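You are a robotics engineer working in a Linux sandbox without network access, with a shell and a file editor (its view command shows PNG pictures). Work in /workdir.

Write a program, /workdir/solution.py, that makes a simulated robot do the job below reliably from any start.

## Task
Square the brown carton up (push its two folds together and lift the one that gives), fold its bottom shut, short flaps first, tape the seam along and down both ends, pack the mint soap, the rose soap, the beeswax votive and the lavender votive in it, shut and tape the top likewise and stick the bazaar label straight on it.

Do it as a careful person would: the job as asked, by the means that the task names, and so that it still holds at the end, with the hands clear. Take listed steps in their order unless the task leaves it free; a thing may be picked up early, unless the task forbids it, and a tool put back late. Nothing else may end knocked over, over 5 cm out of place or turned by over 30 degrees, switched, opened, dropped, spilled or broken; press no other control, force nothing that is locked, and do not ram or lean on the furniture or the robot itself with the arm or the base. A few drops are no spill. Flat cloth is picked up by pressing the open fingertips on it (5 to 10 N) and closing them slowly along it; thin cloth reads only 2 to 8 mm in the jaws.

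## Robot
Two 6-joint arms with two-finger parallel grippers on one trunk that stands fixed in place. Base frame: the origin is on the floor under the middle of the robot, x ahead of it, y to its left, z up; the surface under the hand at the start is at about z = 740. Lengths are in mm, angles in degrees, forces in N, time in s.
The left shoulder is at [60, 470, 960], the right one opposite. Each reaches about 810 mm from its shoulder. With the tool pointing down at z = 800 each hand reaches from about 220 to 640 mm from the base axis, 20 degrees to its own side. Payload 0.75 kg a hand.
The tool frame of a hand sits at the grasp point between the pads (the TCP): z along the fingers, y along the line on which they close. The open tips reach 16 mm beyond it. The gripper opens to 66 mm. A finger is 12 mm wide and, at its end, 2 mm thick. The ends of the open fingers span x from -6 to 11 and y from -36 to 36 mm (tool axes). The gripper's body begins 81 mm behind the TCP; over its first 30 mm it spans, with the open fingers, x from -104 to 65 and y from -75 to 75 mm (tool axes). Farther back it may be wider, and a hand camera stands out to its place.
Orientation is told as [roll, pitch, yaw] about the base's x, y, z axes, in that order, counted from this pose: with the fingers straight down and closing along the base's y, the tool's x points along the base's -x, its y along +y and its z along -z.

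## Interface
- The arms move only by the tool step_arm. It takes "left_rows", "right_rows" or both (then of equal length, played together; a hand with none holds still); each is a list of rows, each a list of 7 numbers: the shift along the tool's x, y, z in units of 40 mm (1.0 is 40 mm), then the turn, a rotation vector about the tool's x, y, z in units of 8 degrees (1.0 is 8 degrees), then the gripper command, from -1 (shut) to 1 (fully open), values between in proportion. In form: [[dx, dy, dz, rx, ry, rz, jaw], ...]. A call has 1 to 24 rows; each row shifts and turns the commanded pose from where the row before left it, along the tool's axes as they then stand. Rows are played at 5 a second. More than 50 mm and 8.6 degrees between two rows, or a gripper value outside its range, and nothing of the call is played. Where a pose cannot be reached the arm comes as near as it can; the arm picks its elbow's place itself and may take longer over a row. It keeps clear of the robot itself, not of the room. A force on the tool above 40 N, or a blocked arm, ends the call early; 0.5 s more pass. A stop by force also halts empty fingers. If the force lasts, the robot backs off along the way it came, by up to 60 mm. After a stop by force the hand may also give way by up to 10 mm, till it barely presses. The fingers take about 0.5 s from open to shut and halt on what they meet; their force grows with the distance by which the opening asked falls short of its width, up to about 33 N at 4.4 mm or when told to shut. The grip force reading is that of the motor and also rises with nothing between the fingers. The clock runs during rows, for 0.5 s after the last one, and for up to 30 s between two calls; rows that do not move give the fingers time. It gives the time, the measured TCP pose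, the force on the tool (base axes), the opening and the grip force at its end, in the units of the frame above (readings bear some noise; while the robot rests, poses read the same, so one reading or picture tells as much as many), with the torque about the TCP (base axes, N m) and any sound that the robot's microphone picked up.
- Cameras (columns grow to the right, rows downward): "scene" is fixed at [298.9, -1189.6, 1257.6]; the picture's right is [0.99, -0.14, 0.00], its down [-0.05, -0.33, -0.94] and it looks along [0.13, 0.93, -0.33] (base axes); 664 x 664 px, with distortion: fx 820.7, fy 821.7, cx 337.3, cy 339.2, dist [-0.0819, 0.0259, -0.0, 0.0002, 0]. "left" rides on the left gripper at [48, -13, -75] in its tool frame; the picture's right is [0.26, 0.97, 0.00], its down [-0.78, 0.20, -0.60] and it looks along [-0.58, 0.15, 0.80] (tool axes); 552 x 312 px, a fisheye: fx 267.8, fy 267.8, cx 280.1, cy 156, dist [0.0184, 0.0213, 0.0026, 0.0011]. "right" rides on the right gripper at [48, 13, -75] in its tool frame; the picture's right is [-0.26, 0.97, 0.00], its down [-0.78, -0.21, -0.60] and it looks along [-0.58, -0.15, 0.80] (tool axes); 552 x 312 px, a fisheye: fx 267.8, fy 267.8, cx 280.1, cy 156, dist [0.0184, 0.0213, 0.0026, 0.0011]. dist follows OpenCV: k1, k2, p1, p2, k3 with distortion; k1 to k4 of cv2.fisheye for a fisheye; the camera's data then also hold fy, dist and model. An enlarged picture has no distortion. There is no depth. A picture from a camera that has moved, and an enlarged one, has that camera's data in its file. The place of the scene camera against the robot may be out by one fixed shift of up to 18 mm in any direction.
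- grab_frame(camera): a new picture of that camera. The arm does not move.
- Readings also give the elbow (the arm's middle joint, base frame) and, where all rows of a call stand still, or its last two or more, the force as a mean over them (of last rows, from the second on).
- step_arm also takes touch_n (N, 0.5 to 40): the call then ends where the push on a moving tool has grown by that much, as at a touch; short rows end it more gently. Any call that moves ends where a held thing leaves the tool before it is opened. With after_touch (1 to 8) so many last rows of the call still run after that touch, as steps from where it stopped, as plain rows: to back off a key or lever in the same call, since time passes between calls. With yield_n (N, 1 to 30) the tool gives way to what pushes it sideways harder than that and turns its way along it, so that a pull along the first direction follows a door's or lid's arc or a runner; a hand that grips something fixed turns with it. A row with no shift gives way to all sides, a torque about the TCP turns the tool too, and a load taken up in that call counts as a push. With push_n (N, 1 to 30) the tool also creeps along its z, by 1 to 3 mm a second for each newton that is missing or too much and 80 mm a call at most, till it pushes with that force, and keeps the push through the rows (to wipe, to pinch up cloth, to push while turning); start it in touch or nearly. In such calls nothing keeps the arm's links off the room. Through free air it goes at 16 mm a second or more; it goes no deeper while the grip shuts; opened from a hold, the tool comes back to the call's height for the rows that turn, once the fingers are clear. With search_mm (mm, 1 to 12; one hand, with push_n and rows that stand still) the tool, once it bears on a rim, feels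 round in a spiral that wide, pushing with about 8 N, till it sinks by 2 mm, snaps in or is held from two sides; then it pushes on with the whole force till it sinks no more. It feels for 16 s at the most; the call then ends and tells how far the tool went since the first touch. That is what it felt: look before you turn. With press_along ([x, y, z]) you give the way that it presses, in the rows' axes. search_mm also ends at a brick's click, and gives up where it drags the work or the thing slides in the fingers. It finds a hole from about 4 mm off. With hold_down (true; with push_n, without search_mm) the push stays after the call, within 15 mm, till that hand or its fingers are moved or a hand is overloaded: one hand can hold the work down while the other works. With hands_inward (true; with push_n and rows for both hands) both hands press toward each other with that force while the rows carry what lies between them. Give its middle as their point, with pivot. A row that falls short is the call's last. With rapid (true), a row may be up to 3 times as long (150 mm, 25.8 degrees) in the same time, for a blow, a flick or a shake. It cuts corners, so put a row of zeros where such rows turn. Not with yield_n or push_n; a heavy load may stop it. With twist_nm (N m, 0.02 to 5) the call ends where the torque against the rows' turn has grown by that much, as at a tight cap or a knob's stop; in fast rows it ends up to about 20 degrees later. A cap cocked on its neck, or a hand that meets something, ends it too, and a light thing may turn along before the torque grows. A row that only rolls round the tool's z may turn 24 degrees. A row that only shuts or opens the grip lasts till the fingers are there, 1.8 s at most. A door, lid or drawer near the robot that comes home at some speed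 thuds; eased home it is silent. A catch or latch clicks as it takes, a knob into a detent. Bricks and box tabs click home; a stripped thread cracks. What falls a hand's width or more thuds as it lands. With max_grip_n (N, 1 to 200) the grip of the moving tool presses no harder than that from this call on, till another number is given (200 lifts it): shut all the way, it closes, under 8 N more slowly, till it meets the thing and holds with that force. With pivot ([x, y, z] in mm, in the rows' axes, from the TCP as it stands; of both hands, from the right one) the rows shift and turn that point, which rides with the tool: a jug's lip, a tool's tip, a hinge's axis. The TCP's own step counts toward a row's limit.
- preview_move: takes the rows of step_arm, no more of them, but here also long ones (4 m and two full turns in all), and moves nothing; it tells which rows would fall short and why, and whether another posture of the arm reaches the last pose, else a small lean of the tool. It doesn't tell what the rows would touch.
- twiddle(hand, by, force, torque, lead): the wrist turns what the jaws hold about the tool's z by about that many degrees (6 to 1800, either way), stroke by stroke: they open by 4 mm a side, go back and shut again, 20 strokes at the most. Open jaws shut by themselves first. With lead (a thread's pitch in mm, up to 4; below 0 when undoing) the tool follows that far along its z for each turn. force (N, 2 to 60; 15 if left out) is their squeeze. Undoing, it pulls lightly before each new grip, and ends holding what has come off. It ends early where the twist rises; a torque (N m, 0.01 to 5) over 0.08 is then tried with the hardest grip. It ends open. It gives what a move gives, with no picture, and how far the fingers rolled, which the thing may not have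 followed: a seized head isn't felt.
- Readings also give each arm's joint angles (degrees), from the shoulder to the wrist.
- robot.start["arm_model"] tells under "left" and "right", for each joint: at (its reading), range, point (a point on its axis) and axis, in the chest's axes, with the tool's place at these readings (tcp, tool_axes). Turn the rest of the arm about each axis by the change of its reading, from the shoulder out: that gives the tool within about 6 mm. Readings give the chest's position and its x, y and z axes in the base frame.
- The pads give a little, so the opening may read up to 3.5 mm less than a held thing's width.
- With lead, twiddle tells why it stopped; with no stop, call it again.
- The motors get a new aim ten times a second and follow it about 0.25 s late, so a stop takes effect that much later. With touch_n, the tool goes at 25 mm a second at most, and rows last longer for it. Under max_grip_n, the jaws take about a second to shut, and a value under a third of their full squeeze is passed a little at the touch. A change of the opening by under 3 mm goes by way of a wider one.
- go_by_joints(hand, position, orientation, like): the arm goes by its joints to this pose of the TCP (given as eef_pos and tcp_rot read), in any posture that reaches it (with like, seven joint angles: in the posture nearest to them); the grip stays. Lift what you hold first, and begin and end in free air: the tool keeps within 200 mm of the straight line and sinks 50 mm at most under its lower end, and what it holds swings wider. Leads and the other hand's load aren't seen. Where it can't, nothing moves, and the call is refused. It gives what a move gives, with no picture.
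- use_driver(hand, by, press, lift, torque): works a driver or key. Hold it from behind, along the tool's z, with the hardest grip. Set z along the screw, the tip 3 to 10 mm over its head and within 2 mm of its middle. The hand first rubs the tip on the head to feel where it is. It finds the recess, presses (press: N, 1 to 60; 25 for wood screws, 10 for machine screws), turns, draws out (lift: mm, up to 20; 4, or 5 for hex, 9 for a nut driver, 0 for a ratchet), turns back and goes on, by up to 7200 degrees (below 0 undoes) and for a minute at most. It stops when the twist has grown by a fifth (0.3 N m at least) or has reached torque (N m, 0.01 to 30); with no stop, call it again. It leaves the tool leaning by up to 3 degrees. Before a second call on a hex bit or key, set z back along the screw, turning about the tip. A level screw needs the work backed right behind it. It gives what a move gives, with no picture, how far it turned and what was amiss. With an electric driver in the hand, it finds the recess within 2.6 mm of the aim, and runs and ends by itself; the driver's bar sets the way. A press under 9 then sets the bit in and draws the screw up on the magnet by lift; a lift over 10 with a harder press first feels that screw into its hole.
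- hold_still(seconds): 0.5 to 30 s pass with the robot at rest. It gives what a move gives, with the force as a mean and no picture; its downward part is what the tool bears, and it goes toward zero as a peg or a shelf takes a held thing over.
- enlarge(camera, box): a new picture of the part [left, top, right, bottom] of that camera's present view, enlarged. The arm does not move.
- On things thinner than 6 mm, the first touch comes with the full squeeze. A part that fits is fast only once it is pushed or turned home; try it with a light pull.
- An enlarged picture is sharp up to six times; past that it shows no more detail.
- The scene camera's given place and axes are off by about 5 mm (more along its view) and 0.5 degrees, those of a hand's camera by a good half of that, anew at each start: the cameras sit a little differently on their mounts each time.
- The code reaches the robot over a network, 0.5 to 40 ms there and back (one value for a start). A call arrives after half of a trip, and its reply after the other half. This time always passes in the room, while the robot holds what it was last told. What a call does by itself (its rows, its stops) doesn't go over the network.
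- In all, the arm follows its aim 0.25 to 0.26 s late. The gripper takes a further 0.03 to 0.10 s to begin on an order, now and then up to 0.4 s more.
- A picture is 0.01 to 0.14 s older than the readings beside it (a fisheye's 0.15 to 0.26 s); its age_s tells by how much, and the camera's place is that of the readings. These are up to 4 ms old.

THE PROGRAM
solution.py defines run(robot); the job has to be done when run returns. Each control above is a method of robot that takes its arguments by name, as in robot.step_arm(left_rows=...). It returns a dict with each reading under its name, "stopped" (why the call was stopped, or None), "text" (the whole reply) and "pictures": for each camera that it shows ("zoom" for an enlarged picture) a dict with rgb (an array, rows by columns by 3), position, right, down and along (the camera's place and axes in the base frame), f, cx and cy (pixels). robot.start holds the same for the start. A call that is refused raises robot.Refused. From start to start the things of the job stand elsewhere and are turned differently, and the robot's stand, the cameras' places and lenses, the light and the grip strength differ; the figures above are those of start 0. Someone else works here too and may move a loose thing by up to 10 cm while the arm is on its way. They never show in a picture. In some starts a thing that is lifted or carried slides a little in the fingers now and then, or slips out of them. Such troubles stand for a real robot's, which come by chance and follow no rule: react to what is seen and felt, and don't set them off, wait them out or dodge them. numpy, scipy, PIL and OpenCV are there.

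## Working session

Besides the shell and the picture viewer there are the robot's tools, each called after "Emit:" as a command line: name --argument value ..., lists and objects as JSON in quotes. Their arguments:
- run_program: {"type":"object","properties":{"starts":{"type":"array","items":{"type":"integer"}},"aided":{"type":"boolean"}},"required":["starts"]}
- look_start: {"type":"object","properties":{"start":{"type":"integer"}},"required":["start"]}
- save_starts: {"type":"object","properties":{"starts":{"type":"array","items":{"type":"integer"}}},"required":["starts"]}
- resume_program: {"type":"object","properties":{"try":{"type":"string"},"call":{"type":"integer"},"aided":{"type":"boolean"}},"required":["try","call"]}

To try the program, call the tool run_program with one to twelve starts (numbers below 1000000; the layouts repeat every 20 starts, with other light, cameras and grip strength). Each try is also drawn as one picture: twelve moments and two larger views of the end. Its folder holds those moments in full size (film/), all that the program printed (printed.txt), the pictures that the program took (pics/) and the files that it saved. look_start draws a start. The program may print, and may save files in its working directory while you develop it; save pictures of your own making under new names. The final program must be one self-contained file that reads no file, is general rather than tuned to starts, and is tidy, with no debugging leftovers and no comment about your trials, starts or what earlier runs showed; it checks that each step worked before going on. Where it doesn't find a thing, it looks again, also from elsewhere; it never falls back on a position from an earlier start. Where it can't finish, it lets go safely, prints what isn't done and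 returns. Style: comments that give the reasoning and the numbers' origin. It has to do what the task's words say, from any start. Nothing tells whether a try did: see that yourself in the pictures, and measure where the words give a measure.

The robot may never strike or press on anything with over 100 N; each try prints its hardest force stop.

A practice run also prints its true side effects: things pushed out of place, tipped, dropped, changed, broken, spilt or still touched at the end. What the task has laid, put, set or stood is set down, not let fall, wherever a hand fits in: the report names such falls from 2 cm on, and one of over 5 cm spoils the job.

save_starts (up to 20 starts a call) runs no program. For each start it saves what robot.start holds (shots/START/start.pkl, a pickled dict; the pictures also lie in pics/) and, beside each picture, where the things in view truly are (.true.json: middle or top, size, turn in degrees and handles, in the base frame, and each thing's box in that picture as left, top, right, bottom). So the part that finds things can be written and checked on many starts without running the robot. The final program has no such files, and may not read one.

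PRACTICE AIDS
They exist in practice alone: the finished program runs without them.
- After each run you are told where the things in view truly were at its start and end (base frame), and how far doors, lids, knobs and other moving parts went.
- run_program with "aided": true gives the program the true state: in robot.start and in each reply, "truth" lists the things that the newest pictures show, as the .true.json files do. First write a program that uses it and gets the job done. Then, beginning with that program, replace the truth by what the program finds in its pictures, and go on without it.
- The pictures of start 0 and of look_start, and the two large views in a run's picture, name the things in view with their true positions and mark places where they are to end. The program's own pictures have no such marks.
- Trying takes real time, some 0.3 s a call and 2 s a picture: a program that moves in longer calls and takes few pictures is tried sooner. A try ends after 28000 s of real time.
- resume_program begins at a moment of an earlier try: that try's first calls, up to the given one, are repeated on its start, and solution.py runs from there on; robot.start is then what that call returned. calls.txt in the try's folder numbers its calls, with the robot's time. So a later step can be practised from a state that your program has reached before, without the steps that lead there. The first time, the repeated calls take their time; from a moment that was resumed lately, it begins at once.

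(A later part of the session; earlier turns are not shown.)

```bash
cd /workdir && cat fin/01*.py fin/02*.py fin/04*.py
```

```text
"""Makes up the brown carton, packs it, tapes it and labels it.

The hand cameras first measure the arms' own errors against the flat carton. From then on every step is
planned from a fresh look, done, and checked by sight, sound or feel before the next one begins.
Lengths are in mm, angles in degrees, forces in N.
"""
import copy
import math
import re
from collections import namedtuple
from itertools import product

import cv2
import numpy as np
from scipy.spatial.transform import Rotation


class Trouble(Exception):
    """A step that cannot go on; the message tells what was seen or felt."""


# ---------------------------------------------------------------- geometry

X, Y, Z = np.eye(3)
NIL = np.zeros(3)
DOWN = np.diag([-1.0, 1.0, -1.0])      # the tool's axes at roll = pitch = yaw = 0
SIDE = {"left": 1.0, "right": -1.0}


def vec(*values):
    return np.array(values, float)


def norm(v):
    return np.linalg.norm(v, axis=-1)


def unit(v):
    return v / norm(v)


def sind(deg):
    return math.sin(math.radians(deg))


def cosd(deg):
    return math.cos(math.radians(deg))


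def wrap(deg, period=360.0):
    return (deg + period / 2) % period - period / 2


def heading(deg):
    return vec(cosd(deg), sind(deg), 0)


def azimuth(v):
    return np.degrees(np.arctan2(v[..., 1], v[..., 0]))


def level(p, z):
    return vec(p[0], p[1], z)


def from_rotvec(v):
    return cv2.Rodrigues(np.radians(v))[0]


def rotvec(R):
    return np.degrees(Rotation.from_matrix(R).as_rotvec() if np.trace(R) < 0 else cv2.Rodrigues(R)[0].ravel())


def turn(axis, deg):
    """The rotation about a unit axis; a stack of them for an array of angles."""
    if np.isscalar(deg):
        return from_rotvec(axis * deg)
    x, y, z = axis
    K, a = np.array([[0, -z, y], [z, 0, -x], [-y, x, 0]]), np.radians(deg)[..., None, None]
    return np.eye(3) + np.sin(a) * K + (1 - np.cos(a)) * (K @ K)


def aim(az, lean, roll=0.0):
    """Tool axes with the fingers leaning from straight down toward azimuth az, then rolled.

    Unrolled, the jaws close level, with the small camera below and the big bracket on top.
    """
    return turn(Z, az) @ turn(Y, -lean) @ DOWN @ turn(Z, roll)


def tcp(tip, R):
    """The tool's place when the middle of the fingertips is at tip."""
    return tip - R[:, 2] * 16


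# ---------------------------------------------------------------- the arms' kinematics

# Link lengths and joint ranges as arm_model gives them; only the elbow ends sooner, where the wrist meets the shoulder.
UPPER, UPPER_BEND, FORE, HAND = math.hypot(60, 300), math.degrees(math.atan2(60, 300)), 300.0, 199.8
Q_LOW, Q_HIGH = vec(-175, -104, 2, -175, -105, -175), vec(175, 70, 166, 175, 126, 175)
FLANGE = turn(Y, -90) @ DOWN


def shoulder(hand):
    return vec(60, 470 * SIDE[hand], 960)


def chain(hand, q):
    """The elbow, the wrist, the six joint axes and the tool's axes, for one posture or a stack of them."""
    s, (q1, q2, q3, q4, q5, q6) = -SIDE[hand], np.transpose(q)
    R1 = turn(Z, s * q1)
    elbow = shoulder(hand) + R1 @ turn(Y, q2) @ vec(60, 0, 300)
    R3 = R1 @ turn(Y, q2 + q3 - 90)
    R5 = R3 @ turn(X, s * q4) @ turn(Y, q5)
    axes = s * R1 @ Z, R1 @ Y, R1 @ Y, s * R3 @ X, R5 @ Y, s * R5 @ X
    return elbow, elbow + R3 @ X * FORE, axes, R5 @ turn(X, s * q6) @ FLANGE


def tool_pose(hand, q):
    _, wrist, _, R = chain(hand, q)
    return wrist + R @ Z * HAND, R


def postures(hand, p, R):
    """Joint angles (elbow up) for both ways of the wrist, for one pose or a stack; NaN out of reach."""
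    s = -SIDE[hand]
    w = p - R @ Z * HAND - shoulder(hand)
    d = norm(w)
    d = np.where((60 < d) & (d < UPPER + FORE), d, np.nan)
    rise = np.degrees(np.arcsin(w @ Z / d))
    at_shoulder = np.degrees(np.arccos((UPPER ** 2 + d * d - FORE ** 2) / (2 * UPPER * d)))
    at_elbow = np.degrees(np.arccos((UPPER ** 2 + FORE ** 2 - d * d) / (2 * UPPER * FORE)))
    q1, q2, q3 = azimuth(w), 90 - rise - at_shoulder - UPPER_BEND, 180 - at_elbow + UPPER_BEND
    M = turn(Y, np.asarray(90 - q2 - q3)) @ turn(Z, -q1) @ R @ FLANGE.T
    q5 = np.degrees(np.arccos(np.clip(M[..., 0, 0], -1, 1)))
    q4, q6 = np.degrees([np.arctan2(M[..., 1, 0], -M[..., 2, 0]), np.arctan2(M[..., 0, 1], M[..., 0, 2])])
    return np.array([np.transpose([s * q1, q2, q3, s * q4, q5, s * q6]),
                     np.transpose([s * q1, q2, q3, s * wrap(q4 + 180), -q5, s * wrap(q6 + 180)])])


def nearest_posture(hand, p, R, like):
    found = [q for q in postures(hand, p, R) if np.all(q > Q_LOW + 1) and np.all(q < Q_HIGH - 1)]
    return min(found, key=lambda q: np.abs(q - like).sum(), default=None)


def follow(hand, way):
    """(strain, postures) of the easier way of the wrist along straight legs; strain is inf if neither does."""
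    places, axes = [way[0].p[None]], [way[0].R[None]]
    for a, b in zip(way, way[1:]):
        v = rotvec(a.R.T @ b.R)
        t = np.linspace(0, 1, math.ceil(max(norm(b.p - a.p) / 25, norm(v) / 8, 0.1)) + 1)[1:]
        places.append(a.p + (b.p - a.p) * t[:, None])
        axes.append(a.R @ turn(v / max(norm(v), 1e-9), norm(v) * t))
    best = (math.inf, None)
    for qs in postures(hand, np.concatenate(places), np.concatenate(axes)):
        if np.all((qs > Q_LOW + 6) & (qs < Q_HIGH - 6)) and np.all(np.abs(np.diff(qs, axis=0)) < 40):
            # A stretched elbow and a straight wrist are where the arm follows worst.
            strain = max((45 - qs[:, 2].min()) / 15, (28 - np.abs(qs[:, 4]).min()) / 15, 0.2 * (qs[0, 4] < 0))
            best = min(best, (strain, qs), key=lambda found: found[0])
    return best


# ---------------------------------------------------------------- keeping clear of things

Box = namedtuple("Box", "p R half round", defaults=(False,))      # a round one is a cylinder about its z
TABLE_Z = 740.0


def block(centre, yaw, size, is_round=False):
    return Box(vec(*centre), turn(Z, yaw), vec(*size) / 2, is_round)


def moved(boxes, p, R):
    return [box._replace(p=p + R @ box.p, R=R @ box.R) for box in boxes]


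def box_gaps(box, points):
    d = np.abs((points - box.p) @ box.R)
    if box.round:
        d = np.stack([norm(d[..., :2]), 0 * d[..., 0], d[..., 2]], -1)
    d = d - box.half
    return norm(np.maximum(d, 0)) + np.minimum(d.max(-1), 0)


def hand_balls(hand, jaw):
    """Balls (x, y, z, radius) in the tool's frame that cover the hand, as measured on enlarged pictures."""
    balls = [(48, -13 * SIDE[hand], -75, 18), (-55, 0, -128, 20), (-92, 9, -114, 21), (-92, -9, -114, 21),
             (0, 0, -130, 35), (0, 0, -165, 33), (0, 0, -200, 38)]
    for s in (-1, 1):
        y = jaw / 2
        balls += [(2, s * (y + 1), 10, 6), (2, s * (y + 4), -6, 11), (0, s * (y + 5), -72, 16)]
        for x in (-1, 1):
            balls += [(7 * x, s * (y + 10), -28, 12), (16 * x, s * (y + 13), -52, 14),
                      (18 * x, s * 20, -96, 18), (12 * x, s * 58, -96, 18)]
    return np.array(balls, float)


def arm_balls(hand, qs, carried):
    """Centres and radii of the balls round a forearm, its hand and what that carries, for a stack of postures."""
    elbow, wrist, _, R = chain(hand, np.atleast_2d(qs))
    on_hand = (wrist + R @ Z * HAND)[:, None] + carried[:, :3] @ R.transpose(0, 2, 1)
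    on_arm = elbow[:, None] + (wrist - elbow)[:, None] * np.arange(7)[:, None] / 7
    return np.concatenate([on_hand, on_arm], 1), np.concatenate([carried[:, 3], np.full(7, 36.0)])


class Room(dict):
    """The things to keep clear of, as lists of boxes by name."""

    def __init__(self):
        # The robot's own stand ends 172 ahead of its middle and is 833 high; the arms refuse to come within 10 of it.
        super().__init__(table=[block((600, 0, TABLE_Z - 200), 0, (2000, 3000, 400))],
                         stand=[block((-128, 0, 633), 0, (620, 1400, 420))])

    def gaps(self, hand, qs, carried, other=None, skip=()):
        """The least gap to each thing (and to the other arm's balls), for each posture."""
        points, radii = arm_balls(hand, qs, carried)
        found = {name: np.min([(box_gaps(box, points) - radii).min(1) for box in boxes], 0)
                 for name, boxes in self.items() if not name.startswith(tuple(skip))}
        if other is not None:
            found["other arm"] = (norm(points[:, :, None] - other[0]) - radii[:, None] - other[1]).min((1, 2))
        return found

    def route(self, hand, start, goal, carried, other, margin=28.0):
        """Postures to pass through from start to goal with that margin, which dwindles only near the ends."""
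        weight = vec(1, 1, 0.8, 0.3, 0.45, 0.25)      # about how far each joint moves the hand
        ends = np.array([start, goal])
        at_ends = np.array(list(self.gaps(hand, ends, carried, other).values()))
        end_points = arm_balls(hand, ends, carried)[0]

        def free(qs):
            gaps = np.array(list(self.gaps(hand, qs, carried, other).values()))
            away = norm(arm_balls(hand, qs, carried)[0][:, None] - end_points).max(-1)
            return np.all(gaps >= np.minimum(margin, (at_ends[:, None] - 3 + 0.15 * away).min(-1)), axis=0)

        def length(*qs):
            return sum(norm((b - a) * weight) for a, b in zip(qs, qs[1:]))

        def joined(a, b):
            return free(np.linspace(a, b, int(length(a, b) / 1.5) + 2)).all()

        if joined(start, goal):
            return [goal]
        rng = np.random.default_rng(0)
        for spread in (10, 20, 35):
            vias = start + (goal - start) * rng.uniform(-0.1, 1.1, (300, 1)).clip(0, 1)
            vias = np.clip(vias + rng.normal(0, spread, (300, 6)), Q_LOW + 8, Q_HIGH - 8)
            vias = vias[vias[:, 2] > 30]
            firsts, lasts = [], []
            for q in sorted(vias[free(vias)], key=lambda via: length(start, via, goal))[:80]:
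                reached, leads_on = joined(start, q), joined(q, goal)
                if reached and leads_on:
                    return [q, goal]
                firsts += [q] * int(reached)
                lasts += [q] * int(leads_on)
            for a, b in sorted(product(firsts, lasts), key=lambda pair: length(start, *pair, goal))[:80]:
                if joined(a, b):
                    return [a, b, goal]
        return None


# ---------------------------------------------------------------- driving the arms

# The joints' friction and give, from readings in free air and against the table.
DEAD_BAND = vec(0.14, 0.62, 0.4, 0.2, 0.22, 0.2)      # how far a joint trails its command
SAG = vec(0, -0.8, -0.42, 0, 0, 0)                    # what the arm's own weight adds to that
STIFF = vec(72, 330, 280, 40, 80, 20)                 # N m a radian
ROW_MM, ROW_DEG = 36.0, 6.2      # a row's limits (50 mm, 8.6 degrees), less room for the lead on friction
OPEN, SHUT = 66.0, 0.0
NO_LOAD = np.zeros((0, 4))      # a load is a list of balls in the tool's frame

# A wanted pose with the jaws' opening and the force to push with; what is left out stays as it was.
Row = namedtuple("Row", "p R jaw push q", defaults=(None,) * 5)
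STAY = Row()
Plan = namedtuple("Plan", "hand way qs gap worth")


def tip_row(tip, R, jaw=None, push=None):
    return Row(tcp(tip, R), R, jaw, push)


class Errors(namedtuple("Errors", "joints shift camera tilt")):
    """How an arm truly differs from its readings: its joints' zeros, its shoulder's place and its camera's mount."""

    @classmethod
    def of(cls, x):
        return cls(*np.split(x, [6, 9, 12]))

    def true_pose(self, hand, p, R, q):
        (p0, R0), (p1, R1) = tool_pose(hand, q), tool_pose(hand, q + self.joints)
        return p + p1 - p0 + self.shift, R1 @ R0.T @ R


class Arm:
    """One arm: where it truly is (at, axes), what is wanted (p, R, q), and the command sent to get that."""

    def __init__(self, hand, reply):
        self.hand, self.errors = hand, Errors.of(np.zeros(15))
        self.bias, self.trim, self.push, self.load = SAG, np.zeros(6), NIL, NO_LOAD
        self.jaw = min(OPEN, reply[hand + "_opening"])
        self.read(reply)
        self.restart(*self.neutral())

    def read(self, reply):
        h = self.hand
        self.reading = (vec(*reply[h + "_eef_pos"]),
                        Rotation.from_euler("xyz", reply[h + "_tcp_rot"], degrees=True).as_matrix() @ DOWN,
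                        np.delete(vec(*reply[h + "_joint angles"]), 2))
        self.opening = reply[h + "_opening"]
        self.correct(self.errors)

    def correct(self, errors):
        self.errors = errors
        self.at, self.axes = errors.true_pose(self.hand, *self.reading)
        self.joints = self.reading[2] + errors.joints

    @property
    def tip(self):
        return self.at + self.axes[:, 2] * 16

    @property
    def busy(self):
        return self.push.any() or len(self.load) > 0

    def pose(self, q):
        p, R = tool_pose(self.hand, q)
        return p + self.errors.shift, R

    def posture(self, p, R, like):
        return nearest_posture(self.hand, p - self.errors.shift, R, like)

    def command(self, q, lead=0.0):
        return tool_pose(self.hand, q - self.errors.joints + self.bias + self.trim + lead)

    def present(self):
        """The posture that puts the tool where it stands; near the wrist's dead point, the joints as read."""
        found = postures(self.hand, self.at - self.errors.shift, self.axes)
        return next((q for q in found if np.abs(q - self.joints).max() < 10), self.joints)

    def neutral(self):
        """The command that would hold the tool where it stands."""
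        return self.command(self.present())

    def restart(self, p, R):
        """The command is known to be this pose; what is wanted is where the tool stands."""
        self.sent, self.push = (p, R), NIL
        self.p, self.R, self.q = self.at, self.axes, self.joints
        q = nearest_posture(self.hand, p, R, self.reading[2])
        self.lead = np.zeros(6) if q is None else np.clip((q - self.reading[2] - self.bias - self.trim) / DEAD_BAND, -1, 1)

    def resync(self, share=1.0):
        """After a move through free air, the command must be about the one that leaves the tool here.

        The rows only tell changes, so what is known of the command drifts, by a degree in a thousand calls.
        """
        (p0, R0), (p, R) = self.sent, self.command(self.present(), self.lead * DEAD_BAND)
        self.sent = p0 + (p - p0) * share, R0 @ from_rotvec(rotvec(R0.T @ R) * share)
        if share == 1:
            self.p, self.R, self.q = self.at, self.axes, self.present()

    def balls(self, jaw=None):
        return np.vstack([hand_balls(self.hand, max(self.jaw, self.opening) if jaw is None else jaw), self.load])

    def filled(self, way):
        """The way from the wanted pose on, with nothing left out."""
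        rows = [Row(self.p, self.R, self.jaw, self.push)]
        for row in way:
            rows.append(Row(*(old if new is None else new for old, new in zip(rows[-1], row))))
        return rows

    def glide(self, start, goal, jaw, speed):
        """Rows that turn all joints evenly to a posture, which also passes the wrist's dead point."""
        marks = np.linspace(0, 1, 41)
        places, axes = self.pose(start + (goal - start) * marks[:, None])
        spins = np.array([norm(rotvec(a.T @ b)) for a, b in zip(axes, axes[1:])])
        cost = np.maximum(norm(np.diff(places, axis=0)) / min(ROW_MM, speed / 5), spins / ROW_DEG)
        total = np.r_[0, np.cumsum(np.maximum(cost, np.abs(goal - start).max() / 40 / 12) + 1e-6)]
        ts = np.interp(np.linspace(0, total[-1], math.ceil(total[-1]) + 1)[1:], total, marks)
        return [Row(*self.pose(q), jaw, NIL, q) for q in start + (goal - start) * ts[:, None]]

    def steps(self, rows):
        """Each wanted row with its posture, its lead on the friction and its command."""
        last, lead, steps = self.q, self.lead, []
        for row in rows:
            q = self.posture(row.p, row.R, last) if row.q is None else row.q
            if q is None or np.abs(q - last).max() > 45:
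                raise Trouble(f"the {self.hand} arm cannot reach {np.round(row.p)} that way")
            lead = np.clip(lead + (q - last) / 0.12, -1, 1)
            # To push, each joint is told to go on by as much as it gives under that force.
            elbow, wrist, axes, _ = chain(self.hand, q)
            levers = row.p - np.array([shoulder(self.hand)] * 2 + [elbow] + [wrist] * 3)
            give = np.degrees(np.cross(axes, levers) @ row.push / 1000 / STIFF)
            steps.append((row._replace(q=q), lead, self.command(q, lead * DEAD_BAND + give)))
            last = q
        return steps

    def encode(self, steps):
        """The steps as step_arm takes them, and the commands that they come to within its limits."""
        (p0, R0), rows, commands = self.sent, [], []
        for row, _, (p, R) in steps:
            shift, spin = R0.T @ (p - p0), rotvec(R0.T @ R)
            shift, spin = shift * 49.5 / max(norm(shift), 49.5), spin * 8.5 / max(norm(spin), 8.5)
            p0, R0 = p0 + R0 @ shift, R0 @ from_rotvec(spin)
            rows.append([float(a) for a in (*shift / 40, *spin / 8, np.clip(row.jaw / 33 - 1, -1, 1))])
            commands.append((p0, R0))
        return rows, commands

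    def played(self, steps, commands, stop, short):
        (self.p, self.R, self.jaw, self.push, self.q), self.lead, _ = steps[-1]
        self.sent = commands[-1]
        if stop or short and not self.push.any():      # the command is then the measured pose
            self.restart(*self.neutral())


class Body:
    """The robot's calls, with both arms' true poses kept in the base frame."""

    def __init__(self, robot):
        self.robot, self.room, self.heard = robot, Room(), ""
        self.arms = {hand: Arm(hand, robot.start) for hand in SIDE}
        self.left, self.right = self.arms.values()

    def call(self, name, **arguments):
        try:
            reply = getattr(self.robot, name)(**arguments)
        except self.robot.Refused as refusal:
            raise Trouble(f"a call was refused: {refusal}") from refusal
        if "left_eef_pos" in reply:
            for arm in self.arms.values():
                arm.read(reply)
        self.heard += f"{reply.get('heard') or ''} "
        return reply

    def play(self, rows, may_stop=False, **options):
        """Plays wanted rows for one hand or both. A stop is Trouble, or else its reason is returned."""
        while any(rows.values()):
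            steps = {hand: self.arms[hand].steps(some)[:24] for hand, some in rows.items()}
            coded = {hand: self.arms[hand].encode(some) for hand, some in steps.items()}
            reply = self.call("step_arm", **{hand + "_rows": coded[hand][0] for hand in rows}, **options)
            # A row that falls short is the call's last too; the rows after it are still tried.
            stop, short = reply["stopped"], {key.split()[0]: why for key, why in reply.items() if "out of reach" in key}
            named = re.search(r"row (\d+)", f"{stop} {short}")
            count = int(named.group(1)) if named else 24
            for hand in rows:
                self.arms[hand].played(steps[hand][:count], coded[hand][1][:count], stop, hand in short)
            # A flap that springs from between the fingers also stops the call, which is no harm.
            if stop and ("left the tool" not in stop or any(len(self.arms[hand].load) for hand in rows)):
                if may_stop:
                    return stop
                raise Trouble(f"the {' and '.join(rows)} hand was stopped: {stop}")
            rows = {hand: some[count:] for hand, some in rows.items()}
        return None

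    def together(self, ways, speed=60.0, **options):
        """Moves the hands along straight legs, leg by leg in step."""
        rows = {hand: [] for hand in ways}
        ways = [self.arms[hand].filled(way) for hand, way in ways.items()]
        for legs in zip(*(zip(way, way[1:]) for way in ways)):
            spins = [rotvec(a.R.T @ b.R) for a, b in legs]
            n = math.ceil(max(*(norm(b.p - a.p) / min(ROW_MM, speed / 5) for a, b in legs),
                              *(norm(spin) / ROW_DEG for spin in spins), 1) - 1e-6)
            for some, (a, b), spin in zip(rows.values(), legs, spins):
                some += [Row(a.p + (b.p - a.p) * t, a.R @ from_rotvec(spin * t), b.jaw, a.push + (b.push - a.push) * t)
                         for t in np.arange(1, n + 1) / n]
        return self.play(rows, **options)

    def move(self, hand, *way, **options):
        return self.together({hand: way}, **options)

    def other(self, hand):
        """The balls round the other arm."""
        arm = self.left if hand == "right" else self.right
        points, radii = arm_balls(arm.hand, arm.q, arm.balls())
        return points[0], radii

    def choose(self, hand, options, jaw=SHUT, skip=(), enough=20.0, other=None):
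        """Of several (way, merit), the one that the arm follows best and with most room; None if it reaches none."""
        best, balls = None, self.arms[hand].balls(jaw)
        for way, merit in sorted(options, key=lambda option: -option[1]):
            if best and merit + enough <= best.worth:
                break
            way = self.arms[hand].filled(way)[1:] if any(row.p is None or row.R is None for row in way) else way
            strain, qs = follow(hand, way)
            if qs is not None and not (best and merit + enough - 20 * strain <= best.worth):
                # The table's height is known well, so the hand may come 15 mm nearer to it than to other things.
                gap = min(gaps.min() + 15 * (name == "table")
                          for name, gaps in self.room.gaps(hand, qs, balls, other, skip).items())
                # A millimetre of overlap weighs three times as much as one of spare room.
                worth = merit + min(gap, enough) + 2 * min(gap, 0) - 20 * strain - norm(qs[0] - self.arms[hand].q) / 100
                if not best or worth > best.worth:
                    best = Plan(hand, way, qs, gap, worth)
        return best

    def go(self, hand, row, like=None, speed=200.0):
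        """Goes to a pose through free air, round what stands in the room."""
        arm = self.arms[hand]
        jaw, arm.trim = arm.jaw if row.jaw is None else row.jaw, np.zeros(6)
        if np.abs(arm.joints - arm.q).max() > 20:      # the wrist has gone the other way round its dead point
            arm.resync()
        goal = arm.posture(row.p, row.R, arm.q if like is None else like)
        for _ in range(3):
            balls = arm.balls(max(jaw, arm.opening))
            vias = goal is not None and self.room.route(hand, arm.q, goal, balls, self.other(hand))
            if not vias:
                raise Trouble(f"the {hand} arm finds no way to {np.round(row.p)}")
            rows = [each for a, b in zip([arm.q] + vias, vias) for each in arm.glide(a, b, jaw, speed)]
            self.play({hand: rows + rows[-1:]})
            there = norm(arm.at - row.p) < 16 and np.abs(arm.joints - goal).max() < 5
            arm.resync(0.25 if there else 1)
            if there:
                return
        raise Trouble(f"the {hand} arm stays short of {np.round(row.p)}")

    def settle(self, *hands):
        """In free air: takes out what is left between the wanted pose and the true one."""
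        for _ in range(3):
            arms = [arm for arm in map(self.arms.get, hands) if norm(arm.p - arm.at) > 1.5]
            if not arms:
                return
            for arm in arms:
                error = arm.q - arm.joints
                off = np.abs(error) > 0.14
                # Only a joint that was pulled the right way and fell short needs more, and only at this place.
                arm.trim = np.clip(arm.trim + np.where(off & (arm.lead * error > 0), error, 0), -1, 1)
                arm.lead = np.where(off, np.sign(error), arm.lead)
            self.together({arm.hand: [STAY] for arm in arms})

    def begin(self, plan, what):
        """Goes to the start of a planned way and returns that way."""
        if plan is None:
            raise Trouble(f"no way is found to {what}")
        self.go(plan.hand, plan.way[0], plan.qs[0])
        self.settle(plan.hand)
        return plan.way

    def feel(self, hand, direction, reach, step=3.0, lag=3.0):
        """Steps along a direction and tells whether the hand was held up; it is left pressing by about lag mm.

        Friction makes the force reading jump by 10 N in free air, so a touch is told by the tool falling
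        behind its command instead; and as a joint may stick for one step, it has to do so twice.
        """
        arm = self.arms[hand]
        behind = [(arm.p - arm.at) @ direction] * 3
        for _ in range(math.ceil(reach / step) + 2):
            if self.move(hand, Row(arm.p + direction * step), may_stop=True):
                return True
            behind.append((arm.p - arm.at) @ direction)
            excess = behind[-1] - np.median(behind[-5:-2])
            if excess > max(lag, 1.3 * step) and min(np.diff(behind[-3:])) > 0.5 * step:
                self.move(hand, Row(arm.p - direction * (excess - lag)))
                return True
        return False

    def look(self, hand):
        arm = self.arms[hand]
        view = View(self.call("grab_frame", camera=hand)["pictures"][hand], hand, *arm.reading).corrected(arm.errors)
        for each in self.arms.values():
            points, radii = arm_balls(each.hand, each.joints, hand_balls(each.hand, each.opening))
            view.hide(points[0], radii)
        return view
```

```bash
cd /workdir && cat fin/03*.py fin/05*.py
```

```text
# ---------------------------------------------------------------- pictures

# Hue, saturation and the play in hue of each colour, once the table's grey is made neutral.
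COLOURS = {"card": (34, 0.43, 15), "green": (130, 0.26, 35), "pink": (338, 0.24, 24), "yellow": (48, 0.68, 14),
           "violet": (270, 0.30, 28), "red": (2, 0.62, 14), "tape": (30, 0.72, 9)}


def ramp(x, low, high):
    return np.clip((x - low) / (high - low), 0, 1)


class View:
    """A hand camera's fisheye picture: turns points of the base frame into pixels, and pixels into colours."""

    def __init__(self, picture, hand, read_p, read_R, read_q):
        self.hand, self.read = hand, (read_p, read_R, read_q)
        u, _, vt = np.linalg.svd(np.column_stack([picture["right"], picture["down"], picture["along"]]))
        self.p, self.R = vec(*picture["position"]), u @ vt
        self.mount = read_R.T @ (self.p - read_p), read_R.T @ self.R
        self.f, self.c = vec(picture["f"], picture["fy"]), vec(picture["cx"], picture["cy"])
        self.k = picture["dist"]
        self.rgb = np.ascontiguousarray(picture["rgb"])
        # The nearly grey parts, mostly the table, tell the colour cast and the exposure.
        some = self.rgb[::4, ::4].reshape(-1, 3).astype(np.float32)
        some = some[(some.max(1) > 90) & (some.max(1) < 245) & (some.min(1) > 0.85 * some.max(1))]
        grey = np.median(some, 0) if len(some) > 200 else np.float32([170, 170, 170])
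        self.hsv = cv2.split(cv2.cvtColor(self.rgb / grey, cv2.COLOR_RGB2HSV))
        self.blind = np.zeros(self.rgb.shape[:2], bool)
        self.maps = {}

    def corrected(self, errors):
        """The same picture, from where the camera truly was if its arm has those errors."""
        view = copy.copy(self)
        p, R = errors.true_pose(self.hand, *self.read)
        view.p, view.R = p + R @ (self.mount[0] + errors.camera), R @ from_rotvec(errors.tilt) @ self.mount[1]
        return view

    def pixels(self, points):
        c = (points - self.p) @ self.R
        r = np.maximum(norm(c[..., :2]), 1e-9)
        a = np.minimum(np.arctan2(r, c[..., 2]), 1.5)
        a = a * np.polyval([*self.k[::-1], 1], a * a)
        return c[..., :2] * (a / r)[..., None] * self.f + self.c

    def hide(self, centres, radii):
        """Marks the robot's own black parts, which lie within those balls, as telling nothing."""
        cover = np.zeros(self.blind.shape, np.uint8)
        for pixel, distance, radius in zip(self.pixels(centres), norm(centres - self.p), radii + 9):
            if distance > radius:
                cv2.circle(cover, pixel.astype(int), int(self.f[0] * math.asin(radius / distance)), 1, -1)
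        _, s, v = self.hsv
        black = cover & ((v < 0.22) | (v < 0.62) & (s < 0.27))
        self.blind |= cv2.dilate(black, np.ones((3, 3))) > 0

    def colour(self, name):
        """How well each pixel matches a colour, from 0 to 1; NaN where the robot is in the way."""
        if name not in self.maps:
            h, s, v = self.hsv
            if name == "black":
                match = ramp(v, 0.85, 0.5) * ramp(s, 0.45, 0.3)
            elif name == "white":
                match = ramp(v, 0.6, 1.35) * ramp(s, 0.3, 0.15)
            elif name == "shade":      # no match, but the brightness, in which a step of 8 % makes an edge
                match = 2.5 * np.log(v + 0.05)
            elif name == "table":
                match = ramp(np.abs(v - 1), 0.45, 0.3) * ramp(s, 0.15, 0.09)
            else:
                hue, saturation, play = COLOURS[name]
                match = ramp(s / saturation, 0.25, 0.85) * np.exp(-(wrap(h - hue) / play) ** 4) * ramp(v, 0.12, 0.25)
                if name in ("green", "pink"):
                    match = self.with_glare(match * ramp(s, 0.6, 0.5))
            self.maps[name] = np.where(self.blind, np.nan, match).astype(np.float32)
        return self.maps[name]

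    def with_glare(self, match):
        """Glare bleaches a soap's top, which still belongs to the coloured sides that it adjoins."""
        glare = ((self.rgb.max(2) > 250) | (self.hsv[2] > 1.35)) & (self.hsv[1] < 0.22)
        count, labels, stats, _ = cv2.connectedComponentsWithStats(np.uint8(glare))
        border = np.bincount(labels[cv2.dilate(np.uint8(match > 0.5), np.ones((3, 3))) > 0], minlength=count)
        adjoins = (border > np.sqrt(stats[:, cv2.CC_STAT_AREA])) & (np.arange(count) > 0)
        return np.maximum(match, adjoins[labels])

    def sample(self, name, points):
        """That colour's match at a grid of points."""
        return sample(self.colour(name), self.pixels(points))


def sample(image, pixels):
    pixels = pixels.astype(np.float32)
    return cv2.remap(image, pixels[..., 0], pixels[..., 1], cv2.INTER_LINEAR, borderValue=math.nan)


# ---------------------------------------------------------------- fitting outlines to pictures

SQUARE = np.array([(1, 1), (-1, 1), (-1, -1), (1, -1)], float)
CIRCLE = np.array([(cosd(a), sind(a)) for a in np.arange(0, 360, 22.5)]) * 1.01
Fit = namedtuple("Fit", "x share count doubt")


def faces(box):
    """A box's cross-section, and the normals and distances of its faces: the sides, then top and bottom."""
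    corners = (CIRCLE if box.round else SQUARE) * box.half[:2]
    normals = np.cross(np.roll(corners, -1, 0) @ [X, Y] - corners @ [X, Y], Z)
    normals /= norm(normals)[:, None]
    return corners, np.vstack([normals, Z, -Z]), np.r_[(normals[:, :2] * corners).sum(1), box.half[2], box.half[2]]


def first_hit(boxes, eye, points):
    """Where the lines from the eye through the points first meet a box: 1 is at the point, inf is nowhere."""
    found = np.full(points.shape[:-1], np.inf)
    for box in boxes:
        _, normals, distances = faces(box)
        rate = (points - eye) @ box.R @ normals.T
        t = (distances - normals @ box.R.T @ (eye - box.p)) / np.where(np.abs(rate) < 1e-9, 1e-9, rate)
        enter, leave = np.where(rate < 0, t, 0).max(-1), np.where(rate > 0, t, np.inf).min(-1)
        found = np.where(enter < leave, np.minimum(found, enter), found)
    return found


def placed(boxes, index, local):
    places, axes = np.array([box.p for box in boxes]), np.array([box.R for box in boxes])
    return places[index] + np.einsum("nij,nj->ni", axes[index], local)


def outline(view, boxes, screens=(), inner=False, pitch=6.0):
    """Points about pitch pixels apart on the outline of the boxes, where no screen hides it.

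    With inner, they lie instead on the edges at which one box stands in front of another.
    Gives each point's box, its place in that box's frame, and the outward direction in the picture.
    """
    index, local, along = [np.zeros(0, int)], [np.zeros((0, 3))], [np.zeros((0, 3))]
    for i, box in enumerate(boxes):
        corners, normals, distances = faces(box)
        facing = normals @ box.R.T @ (view.p - box.p) > distances
        sides, step = facing[:-2], pitch * norm(view.p - box.p) / view.f[0]
        top, bottom = (corners @ [X, Y] + Z * z for z in (box.half[2], -box.half[2]))
        # An edge is on the outline where just one of its two faces is turned to the camera.
        seen = np.r_[sides != facing[-2], sides != facing[-1], sides != np.roll(sides, 1)]
        starts = np.vstack([top, bottom, bottom])[seen]
        runs = np.vstack([np.roll(top, -1, 0), np.roll(bottom, -1, 0), top])[seen] - starts
        counts = (norm(runs) / step + 0.75).astype(int)
        edge = np.repeat(np.arange(len(runs)), counts)
        t = (np.arange(len(edge)) - (np.cumsum(counts) - counts)[edge] + 0.5) / counts[edge]
        index.append(np.full(len(edge), i))
        local.append(starts[edge] + runs[edge] * t[:, None])
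        along.append(runs[edge] @ box.R.T)
    index, local, along = map(np.concatenate, (index, local, along))
    points = placed(boxes, index, local)
    sight = points - view.p
    out = np.cross(along, sight)      # one pixel outward
    out *= (np.sign((out * (points - placed(boxes, index, 0 * local))).sum(1))
            * norm(sight) / view.f[0] / np.maximum(norm(out), 1e-9))[:, None]
    beside = first_hit(boxes, view.p, points + out * vec(0.4, 3)[:, None, None])
    keep = (np.isfinite(beside) & (beside > 1 + 10 / norm(sight)) if inner else np.isinf(beside)).all(0)
    keep &= (first_hit(screens, view.p, points + out * vec(-3, 3)[:, None, None]) > 0.99).all(0)
    keep &= sight @ view.R[:, 2] > 0.3 * norm(sight)
    pixels = view.pixels(points)
    normal = (view.pixels(points + along / 100) - pixels)[:, ::-1] * (1, -1)
    normal *= (np.sign(((view.pixels(points + out) - pixels) * normal).sum(1)) / np.maximum(norm(normal), 1e-9))[:, None]
    return index[keep], local[keep], normal[keep]


def edges(image, pixels, normals, reach, either_way):
    """How far out along each normal the image drops most steeply, and by how much (NaN where it is hidden)."""
    steps, n = np.arange(-reach - 3, reach + 4), 2 * reach + 1
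    values = sample(image, pixels[:, None] + normals[:, None] * steps[:, None])
    drop = sum(w * (values[:, 3 - k:3 - k + n] - values[:, 3 + k:3 + k + n]) for k, w in ((1, 0.4), (2, 0.4), (3, 0.2)))
    hidden, drop = np.isnan(drop[:, reach]), np.nan_to_num(np.tanh(np.abs(drop)) if either_way else drop)
    best = np.argmax(drop * (1 - 0.5 * (steps[3:-3] / (reach + 1)) ** 2), 1).clip(1, n - 2)
    a, b, c = (drop[np.arange(len(drop)), best + k] for k in (-1, 0, 1))
    return best - reach + np.clip((c - a) / np.maximum(2 * (2 * b - a - c), 1e-6), -1, 1), np.where(hidden, np.nan, b)


def fit(model, guess, spread, reaches=(24, 24, 12, 12, 6, 6, 3, 3), start=None):
    """Moves the parameters till the model's outlines lie on the edges of their colours.

    model(parameters) lists (view, colour, boxes, screens); spread is how far each parameter may well lie from
    the guess. Each pass seeks edges within its reach in pixels. Also gives the share of the visible outline
    that ends on an edge, the number of such points, and each parameter's standard error.
    """
    guess, spread = vec(*guess), vec(*spread)
    x = vec(*(guess if start is None else start))
    for reach in reaches:
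        marks, visible = {}, 0
        for i, (view, colour, boxes, screens) in enumerate(model(x)):
            index, local, normal = outline(view, boxes, screens, colour == "shade")
            if len(index):
                pixels = view.pixels(placed(boxes, index, local))
                offset, drop = edges(view.colour(colour), pixels, normal, reach, colour == "shade")
                good = drop > 0.2
                visible += np.isfinite(drop).sum()
                if good.any():
                    marks[i] = [a[good] for a in (index, local, normal, (pixels * normal).sum(1) + offset, drop)]
        if not marks:
            return Fit(x, 0.0, 0, spread)

        def misses(parameters):
            parts = model(parameters)
            return np.concatenate([(parts[i][0].pixels(placed(parts[i][2], index, local)) * normal).sum(1) - goal
                                   for i, (index, local, normal, goal, _) in marks.items()])

        miss, strength = misses(x), ramp(np.concatenate([mark[4] for mark in marks.values()]), 0, 0.6)
        slope = np.column_stack([(misses(x + nudge) - miss) * 50 for nudge in np.diag(spread / 50)])
        step = np.zeros(len(x))
        for scale in reach * vec(1, 0.6, 0.4, 0.3, 0.3):
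            # Far misses count little; and as neighbours err together, each counts as good to half the reach.
            weight = strength / (1 + ((miss + slope @ step) / scale) ** 2) ** 2 / (reach / 2) ** 2
            firmness = slope.T @ (slope * weight[:, None]) + np.eye(len(x))
            step = -np.linalg.solve(firmness, slope.T @ (weight * miss) + (x - guess) / spread)
        x = x + step * spread
    count = int((np.abs(miss + slope @ step) < 1.5).sum())
    return Fit(x, min(1.0, count / max(visible, 1)), count, np.sqrt(np.diag(np.linalg.inv(firmness))) * spread)


def colour_shown(parts):
    """Of four points on top of each box, those that show its colour count a half, and those that do not, minus a half."""
    total = 0.0
    for view, colour, boxes, screens in parts:
        tops = np.array([box.p + ((SQUARE @ [X, Y] / 2 + Z) * box.half) @ box.R.T for box in boxes])
        total += np.nansum((view.sample(colour, tops) - 0.5) * (first_hit(screens, view.p, tops) > 0.99))
    return total


def mottle(view, boxes, centre):
    """How far the picture is from showing card of one brightness on each box, and none beside them."""
    span, sight = np.arange(-170, 171, 3.0), (centre - view.p) / norm(centre - view.p)
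    across = np.cross(sight, Z) / norm(sight[:2])
    points = centre + np.stack(np.meshgrid(span, span), -1) @ [across, np.cross(sight, across)]
    shade, card = view.sample("shade", points), view.sample("card", points)
    hits = [np.full(shade.shape, 1e9)] + [first_hit([box], view.p, points) for box in boxes]
    shown = np.where(np.isnan(shade), -1, np.argmin(hits, 0))
    faces_cost = sum((np.minimum(np.abs(shade[on] - np.median(shade[on])), 1) + (1 - card[on]) / 2).sum()
                     for on in (shown == i for i in range(1, len(hits))) if on.any())
    return (card[shown == 0].sum() + faces_cost) / shade.size


CELL = 5.0      # the maps of the table, over all that the arms can reach, have cells this wide
CELLS = np.stack(np.meshgrid(np.arange(150, 850, CELL), np.arange(-800, 500, CELL), indexing="ij"), -1) @ [X, Y]


def chart(views, colour, z):
    """A map of where the views show a colour at height z, and of where they show anything."""
    total, seen = np.zeros((2, *CELLS.shape[:2]), np.float32)
    for view in views:
        match = view.sample(colour, CELLS + Z * z)
        # Near, steep views count most.
        weight = np.isfinite(match) * ((view.p[2] - z) / norm(CELLS + Z * z - view.p) ** 2 * 300) ** 3
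        total += weight * np.nan_to_num(match)
        seen += weight
    return total / (seen + 1e-3), seen / (seen + 1e-3)


def search(views, parts, yaws, near=None, within=150.0):
    """(score, x, y, yaw) where coloured parts, given about the origin, best match the table's maps.

    A part scores by how much more of its colour lies on it than in a 20 mm band round it.
    """
    span = CELL * np.arange(-50, 51)
    grid = np.stack(np.meshgrid(span, span, indexing="ij"), -1) @ [X, Y]
    heights = [np.mean([box.p[2] + np.abs(box.R[2]) @ box.half for box in boxes]) for _, boxes, _ in parts]
    maps = [chart(views, colour, z) for (colour, _, _), z in zip(parts, heights)]
    allowed = True if near is None else norm(CELLS - level(near, 0)) < within
    best = (-math.inf, 0.0, 0.0, 0.0)
    for yaw in yaws:
        score = 0.0
        for (_, boxes, _), (match, seen) in zip(parts, maps):
            gaps = np.min([box_gaps(box, grid + Z * box.p[2]) for box in moved(boxes, NIL, turn(Z, yaw))], 0)
            for sign, stencil in ((1, gaps < 1), (-1, (gaps > 5) & (gaps < 25))):
                sums = [cv2.filter2D(a, -1, np.float32(stencil / stencil.sum()), borderType=cv2.BORDER_CONSTANT)
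                        for a in (match, seen)]
                score = score + (sign * sums[0] - 0.3 * (1 - sums[1])) / len(parts)
        cell = np.unravel_index(np.argmax(np.where(allowed, score, -9)), score.shape)
        best = max(best, (float(score[cell]), *CELLS[cell][:2], float(yaw)))
    return best


# ---------------------------------------------------------------- the things, as measured in pictures

LONG, WIDE, FLAP, BOARD = 220.0, 150.0, 75.0, 3.4      # the carton's inside, its flaps' length, its board
HINGES = 47.3, 50.7      # from the middle of a wall to the creases of a short and of a long flap


class Carton:
    """The carton as a tube with x along its long walls and z toward the end that is being worked.

    Sides 0 and 2 face +x and -x and have the short flaps. skew is the angle between the walls;
    folds are the angles of that end's flaps, inward from straight, and then those of the far end's.
    """

    def __init__(self, p, R, skew=90.0, folds=(0,) * 8):
        self.p, self.R, self.skew, self.folds = p, R, skew, vec(*folds)

    @classmethod
    def lying(cls, x, y, yaw, skew):
        """On a long wall, whose left crease is at x, y, with the bottom flaps toward the robot."""
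        u = heading(yaw)
        middle = vec(x, y, TABLE_Z + BOARD) + u * LONG / 2 + (u * cosd(skew) + Z * sind(skew)) * WIDE / 2
        return cls(middle, np.column_stack([u, Z, np.cross(u, Z)]), skew)

    @classmethod
    def standing(cls, x, y, yaw, skew, *folds):
        """On the edges of its far flaps while those are open, else on its shut bottom."""
        rise = BOARD / 2 if folds[5] > 45 else FLAP * cosd(folds[5])
        return cls(vec(x, y, TABLE_Z + rise + HINGES[1]), turn(Z, yaw), skew, folds)

    @property
    def yaw(self):
        return azimuth(self.R[:, 0])

    @property
    def stands(self):
        return self.R[2, 2] > 0.9

    def out(self, k):
        return self.R @ heading(90 * k + (0 if k % 2 else self.skew - 90))

    def wall(self, k):
        to_wall = heading(self.skew) * WIDE if k % 2 else X * LONG
        return self.p + self.R @ to_wall / 2 * (1 if k < 2 else -1) + self.out(k) * BOARD / 2

    def hinge(self, k):
        return self.wall(k) + self.R[:, 2] * HINGES[k % 2]

    def by_hinge(self, k, inward, up, along=0.0):
        """A point by a standing carton's crease; along is counterclockwise, seen from above."""
        return self.hinge(k) - self.out(k) * inward + Z * up + np.cross(Z, self.out(k)) * along

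    def on_flap(self, k, fold, r, along=0.0):
        return self.by_hinge(k, r * sind(fold), r * cosd(fold), along)

    @property
    def top(self):
        """The middle of the seam, once the flaps are shut."""
        return self.p + Z * (HINGES[1] + BOARD / 2)

    def sides(self):
        """Each side's wall, its flap at the worked end and its far flap."""
        sides = []
        for k in range(4):
            R = np.column_stack([self.out(k), np.cross(self.R[:, 2], self.out(k)), self.R[:, 2]])
            width = LONG if k % 2 else WIDE
            sides.append([Box(self.wall(k), R, vec(BOARD / 2, width / 2 + 1, HINGES[k % 2]))])
            for end, fold in ((1, self.folds[k]), (-1, self.folds[k + 4])):
                axes = R @ turn(Y, -end * fold)
                middle = self.wall(k) + (R[:, 2] * HINGES[k % 2] + axes[:, 2] * FLAP / 2) * end
                sides[-1].append(Box(middle, axes, vec(BOARD, width - 3, FLAP) / 2))
        return sides

    def boxes(self):
        return [box for side in self.sides() for box in side]


# A loose thing: its coloured parts, the boxes that it fills, and the turn after which it looks the same.
Kind = namedtuple("Kind", "parts solid period")


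def soap(colour):
    """70 long, 46 wide and 26 high, with a paper band round its middle."""
    ends = [block((0, y, 753), 0, (44, 20, 25)) for y in (-24.5, 24.5)]
    return Kind([(colour, ends, [block((0, 0, 753), 0, (47, 28, 27))])], [block((0, 0, 753), 0, (46, 70, 26))], 180)


def votive(colour):
    """48 across and 36 high, with a paper band below its top 10."""
    top, band = block((0, 0, 771), 0, (48, 48, 10), True), block((0, 0, 753), 0, (48, 48, 25), True)
    return Kind([(colour, [top], [band])], [block((0, 0, 758), 0, (48, 48, 36), True)], 0)


def tape_gun():
    """On its side; x runs along the handle to the roller."""
    handle, roll = block((-90.7, -17.3, 769), 0, (125.5, 22, 34)), block((36, 9, 768), 0, (107, 107, 50), True)
    nose = block((105, -35, 769), 0, (97, 55, 58))
    return Kind([("red", [handle], [roll, block((-15, -17, 760), 0, (30, 40, 50))]), ("tape", [roll], [handle, nose])],
                [handle, block((36, 9, 769), 0, (110, 110, 58), True), nose], 360)


def feeder():
    """x runs along the label, which stands out over the feeder's near edge."""
    label, case = block((0, 0, 815), 0, (114, 76, 0.6)), block((26, 0, 777), 0, (118, 120, 74))
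    return Kind([("white", [label], []), ("black", [case], [label])], [label, case], 360)


FLAT = Carton.lying(-185, 0, 0, 2.0).boxes()      # the folded board keeps its walls 2 degrees apart
GOODS = {"beeswax votive": votive("yellow"), "lavender votive": votive("violet"),
         "mint soap": soap("green"), "rose soap": soap("pink")}
KINDS = {"flat carton": Kind([("card", FLAT, [])], FLAT, 180), "tape gun": tape_gun(), "label": feeder(), **GOODS}


def is_soap(name):
    return "soap" in name


def at_place(boxes, place):
    """Boxes given about the origin, moved to a place: x, y, yaw and, unless it is on the table, a rise."""
    return moved(boxes, level(place, sum(place[3:])), turn(Z, place[2]))


def seen_parts(views, places, names, walls=()):
    """The named things' coloured parts in each view, with whatever may hide them, as fit takes them."""
    solids = {name: at_place(KINDS[name].solid, place) for name, place in places.items() if name != "flat carton"}
    parts = [(colour, at_place(boxes, places[name]), at_place(screens, places[name]) + list(walls)
              + [box for other in solids if other != name for box in solids[other]])
             for name in names for colour, boxes, screens in KINDS[name].parts]
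    return [(view, *part) for view in views for part in parts]


def seek(views, name, near=None):
    """(score, place) of a thing by the maps of the table; yaws are told as they lie ahead of the robot."""
    kind = KINDS[name]
    first = -180 if name == "flat carton" else -90      # the carton's x points to the robot's right
    score, *place = search(views, kind.parts, range(first, first + max(kind.period, 1), 10), near)
    return score, vec(*place)


# How far an arm's joints, shoulder, camera and camera tilt may well be off.
ERROR_SPREAD = [1.5, 0.7, 0.7, 3, 2, 3] + [4] * 3 + [2.5] * 3 + [0.4] * 3


def calibrate(views, places, errors, reaches):
    """Both arms' errors and the things' places, such that all views agree."""
    def unpack(x):
        return (dict(zip(places, x[30:].reshape(-1, 3))),
                dict(zip(SIDE, map(Errors.of, x[:30].reshape(2, -1)))))

    def model(x):
        places, errors = unpack(x)
        return seen_parts([view.corrected(errors[view.hand]) for view in views], places, places)

    found = fit(model, np.r_[np.zeros(30), *places.values()], ERROR_SPREAD * 2 + [25, 25, 12] * len(places), reaches,
                np.r_[*errors["left"], *errors["right"], *places.values()])
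    return *unpack(found.x), found.share


def table_edges(views):
    """The x of the table's near edge and the y of its left one: where its grey sets in most steeply."""
    match, seen = chart(views, "table", TABLE_Z)
    xs, ys = CELLS[:, 0, 0], CELLS[0, :, 1]
    rise = cv2.blur(np.diff(match, axis=0) * seen[1:] * seen[:-1], (1, 3))[:, np.abs(ys + 220) < 350].mean(1)
    fall = cv2.blur(-np.diff(match, axis=1) * seen[:, 1:] * seen[:, :-1], (3, 1))[np.abs(xs - 500) < 150].mean(0)
    return xs[np.argmax(rise * (xs[1:] < 400))] + CELL / 2, ys[np.argmax(fall * (ys[1:] > 50))] + CELL / 2
```

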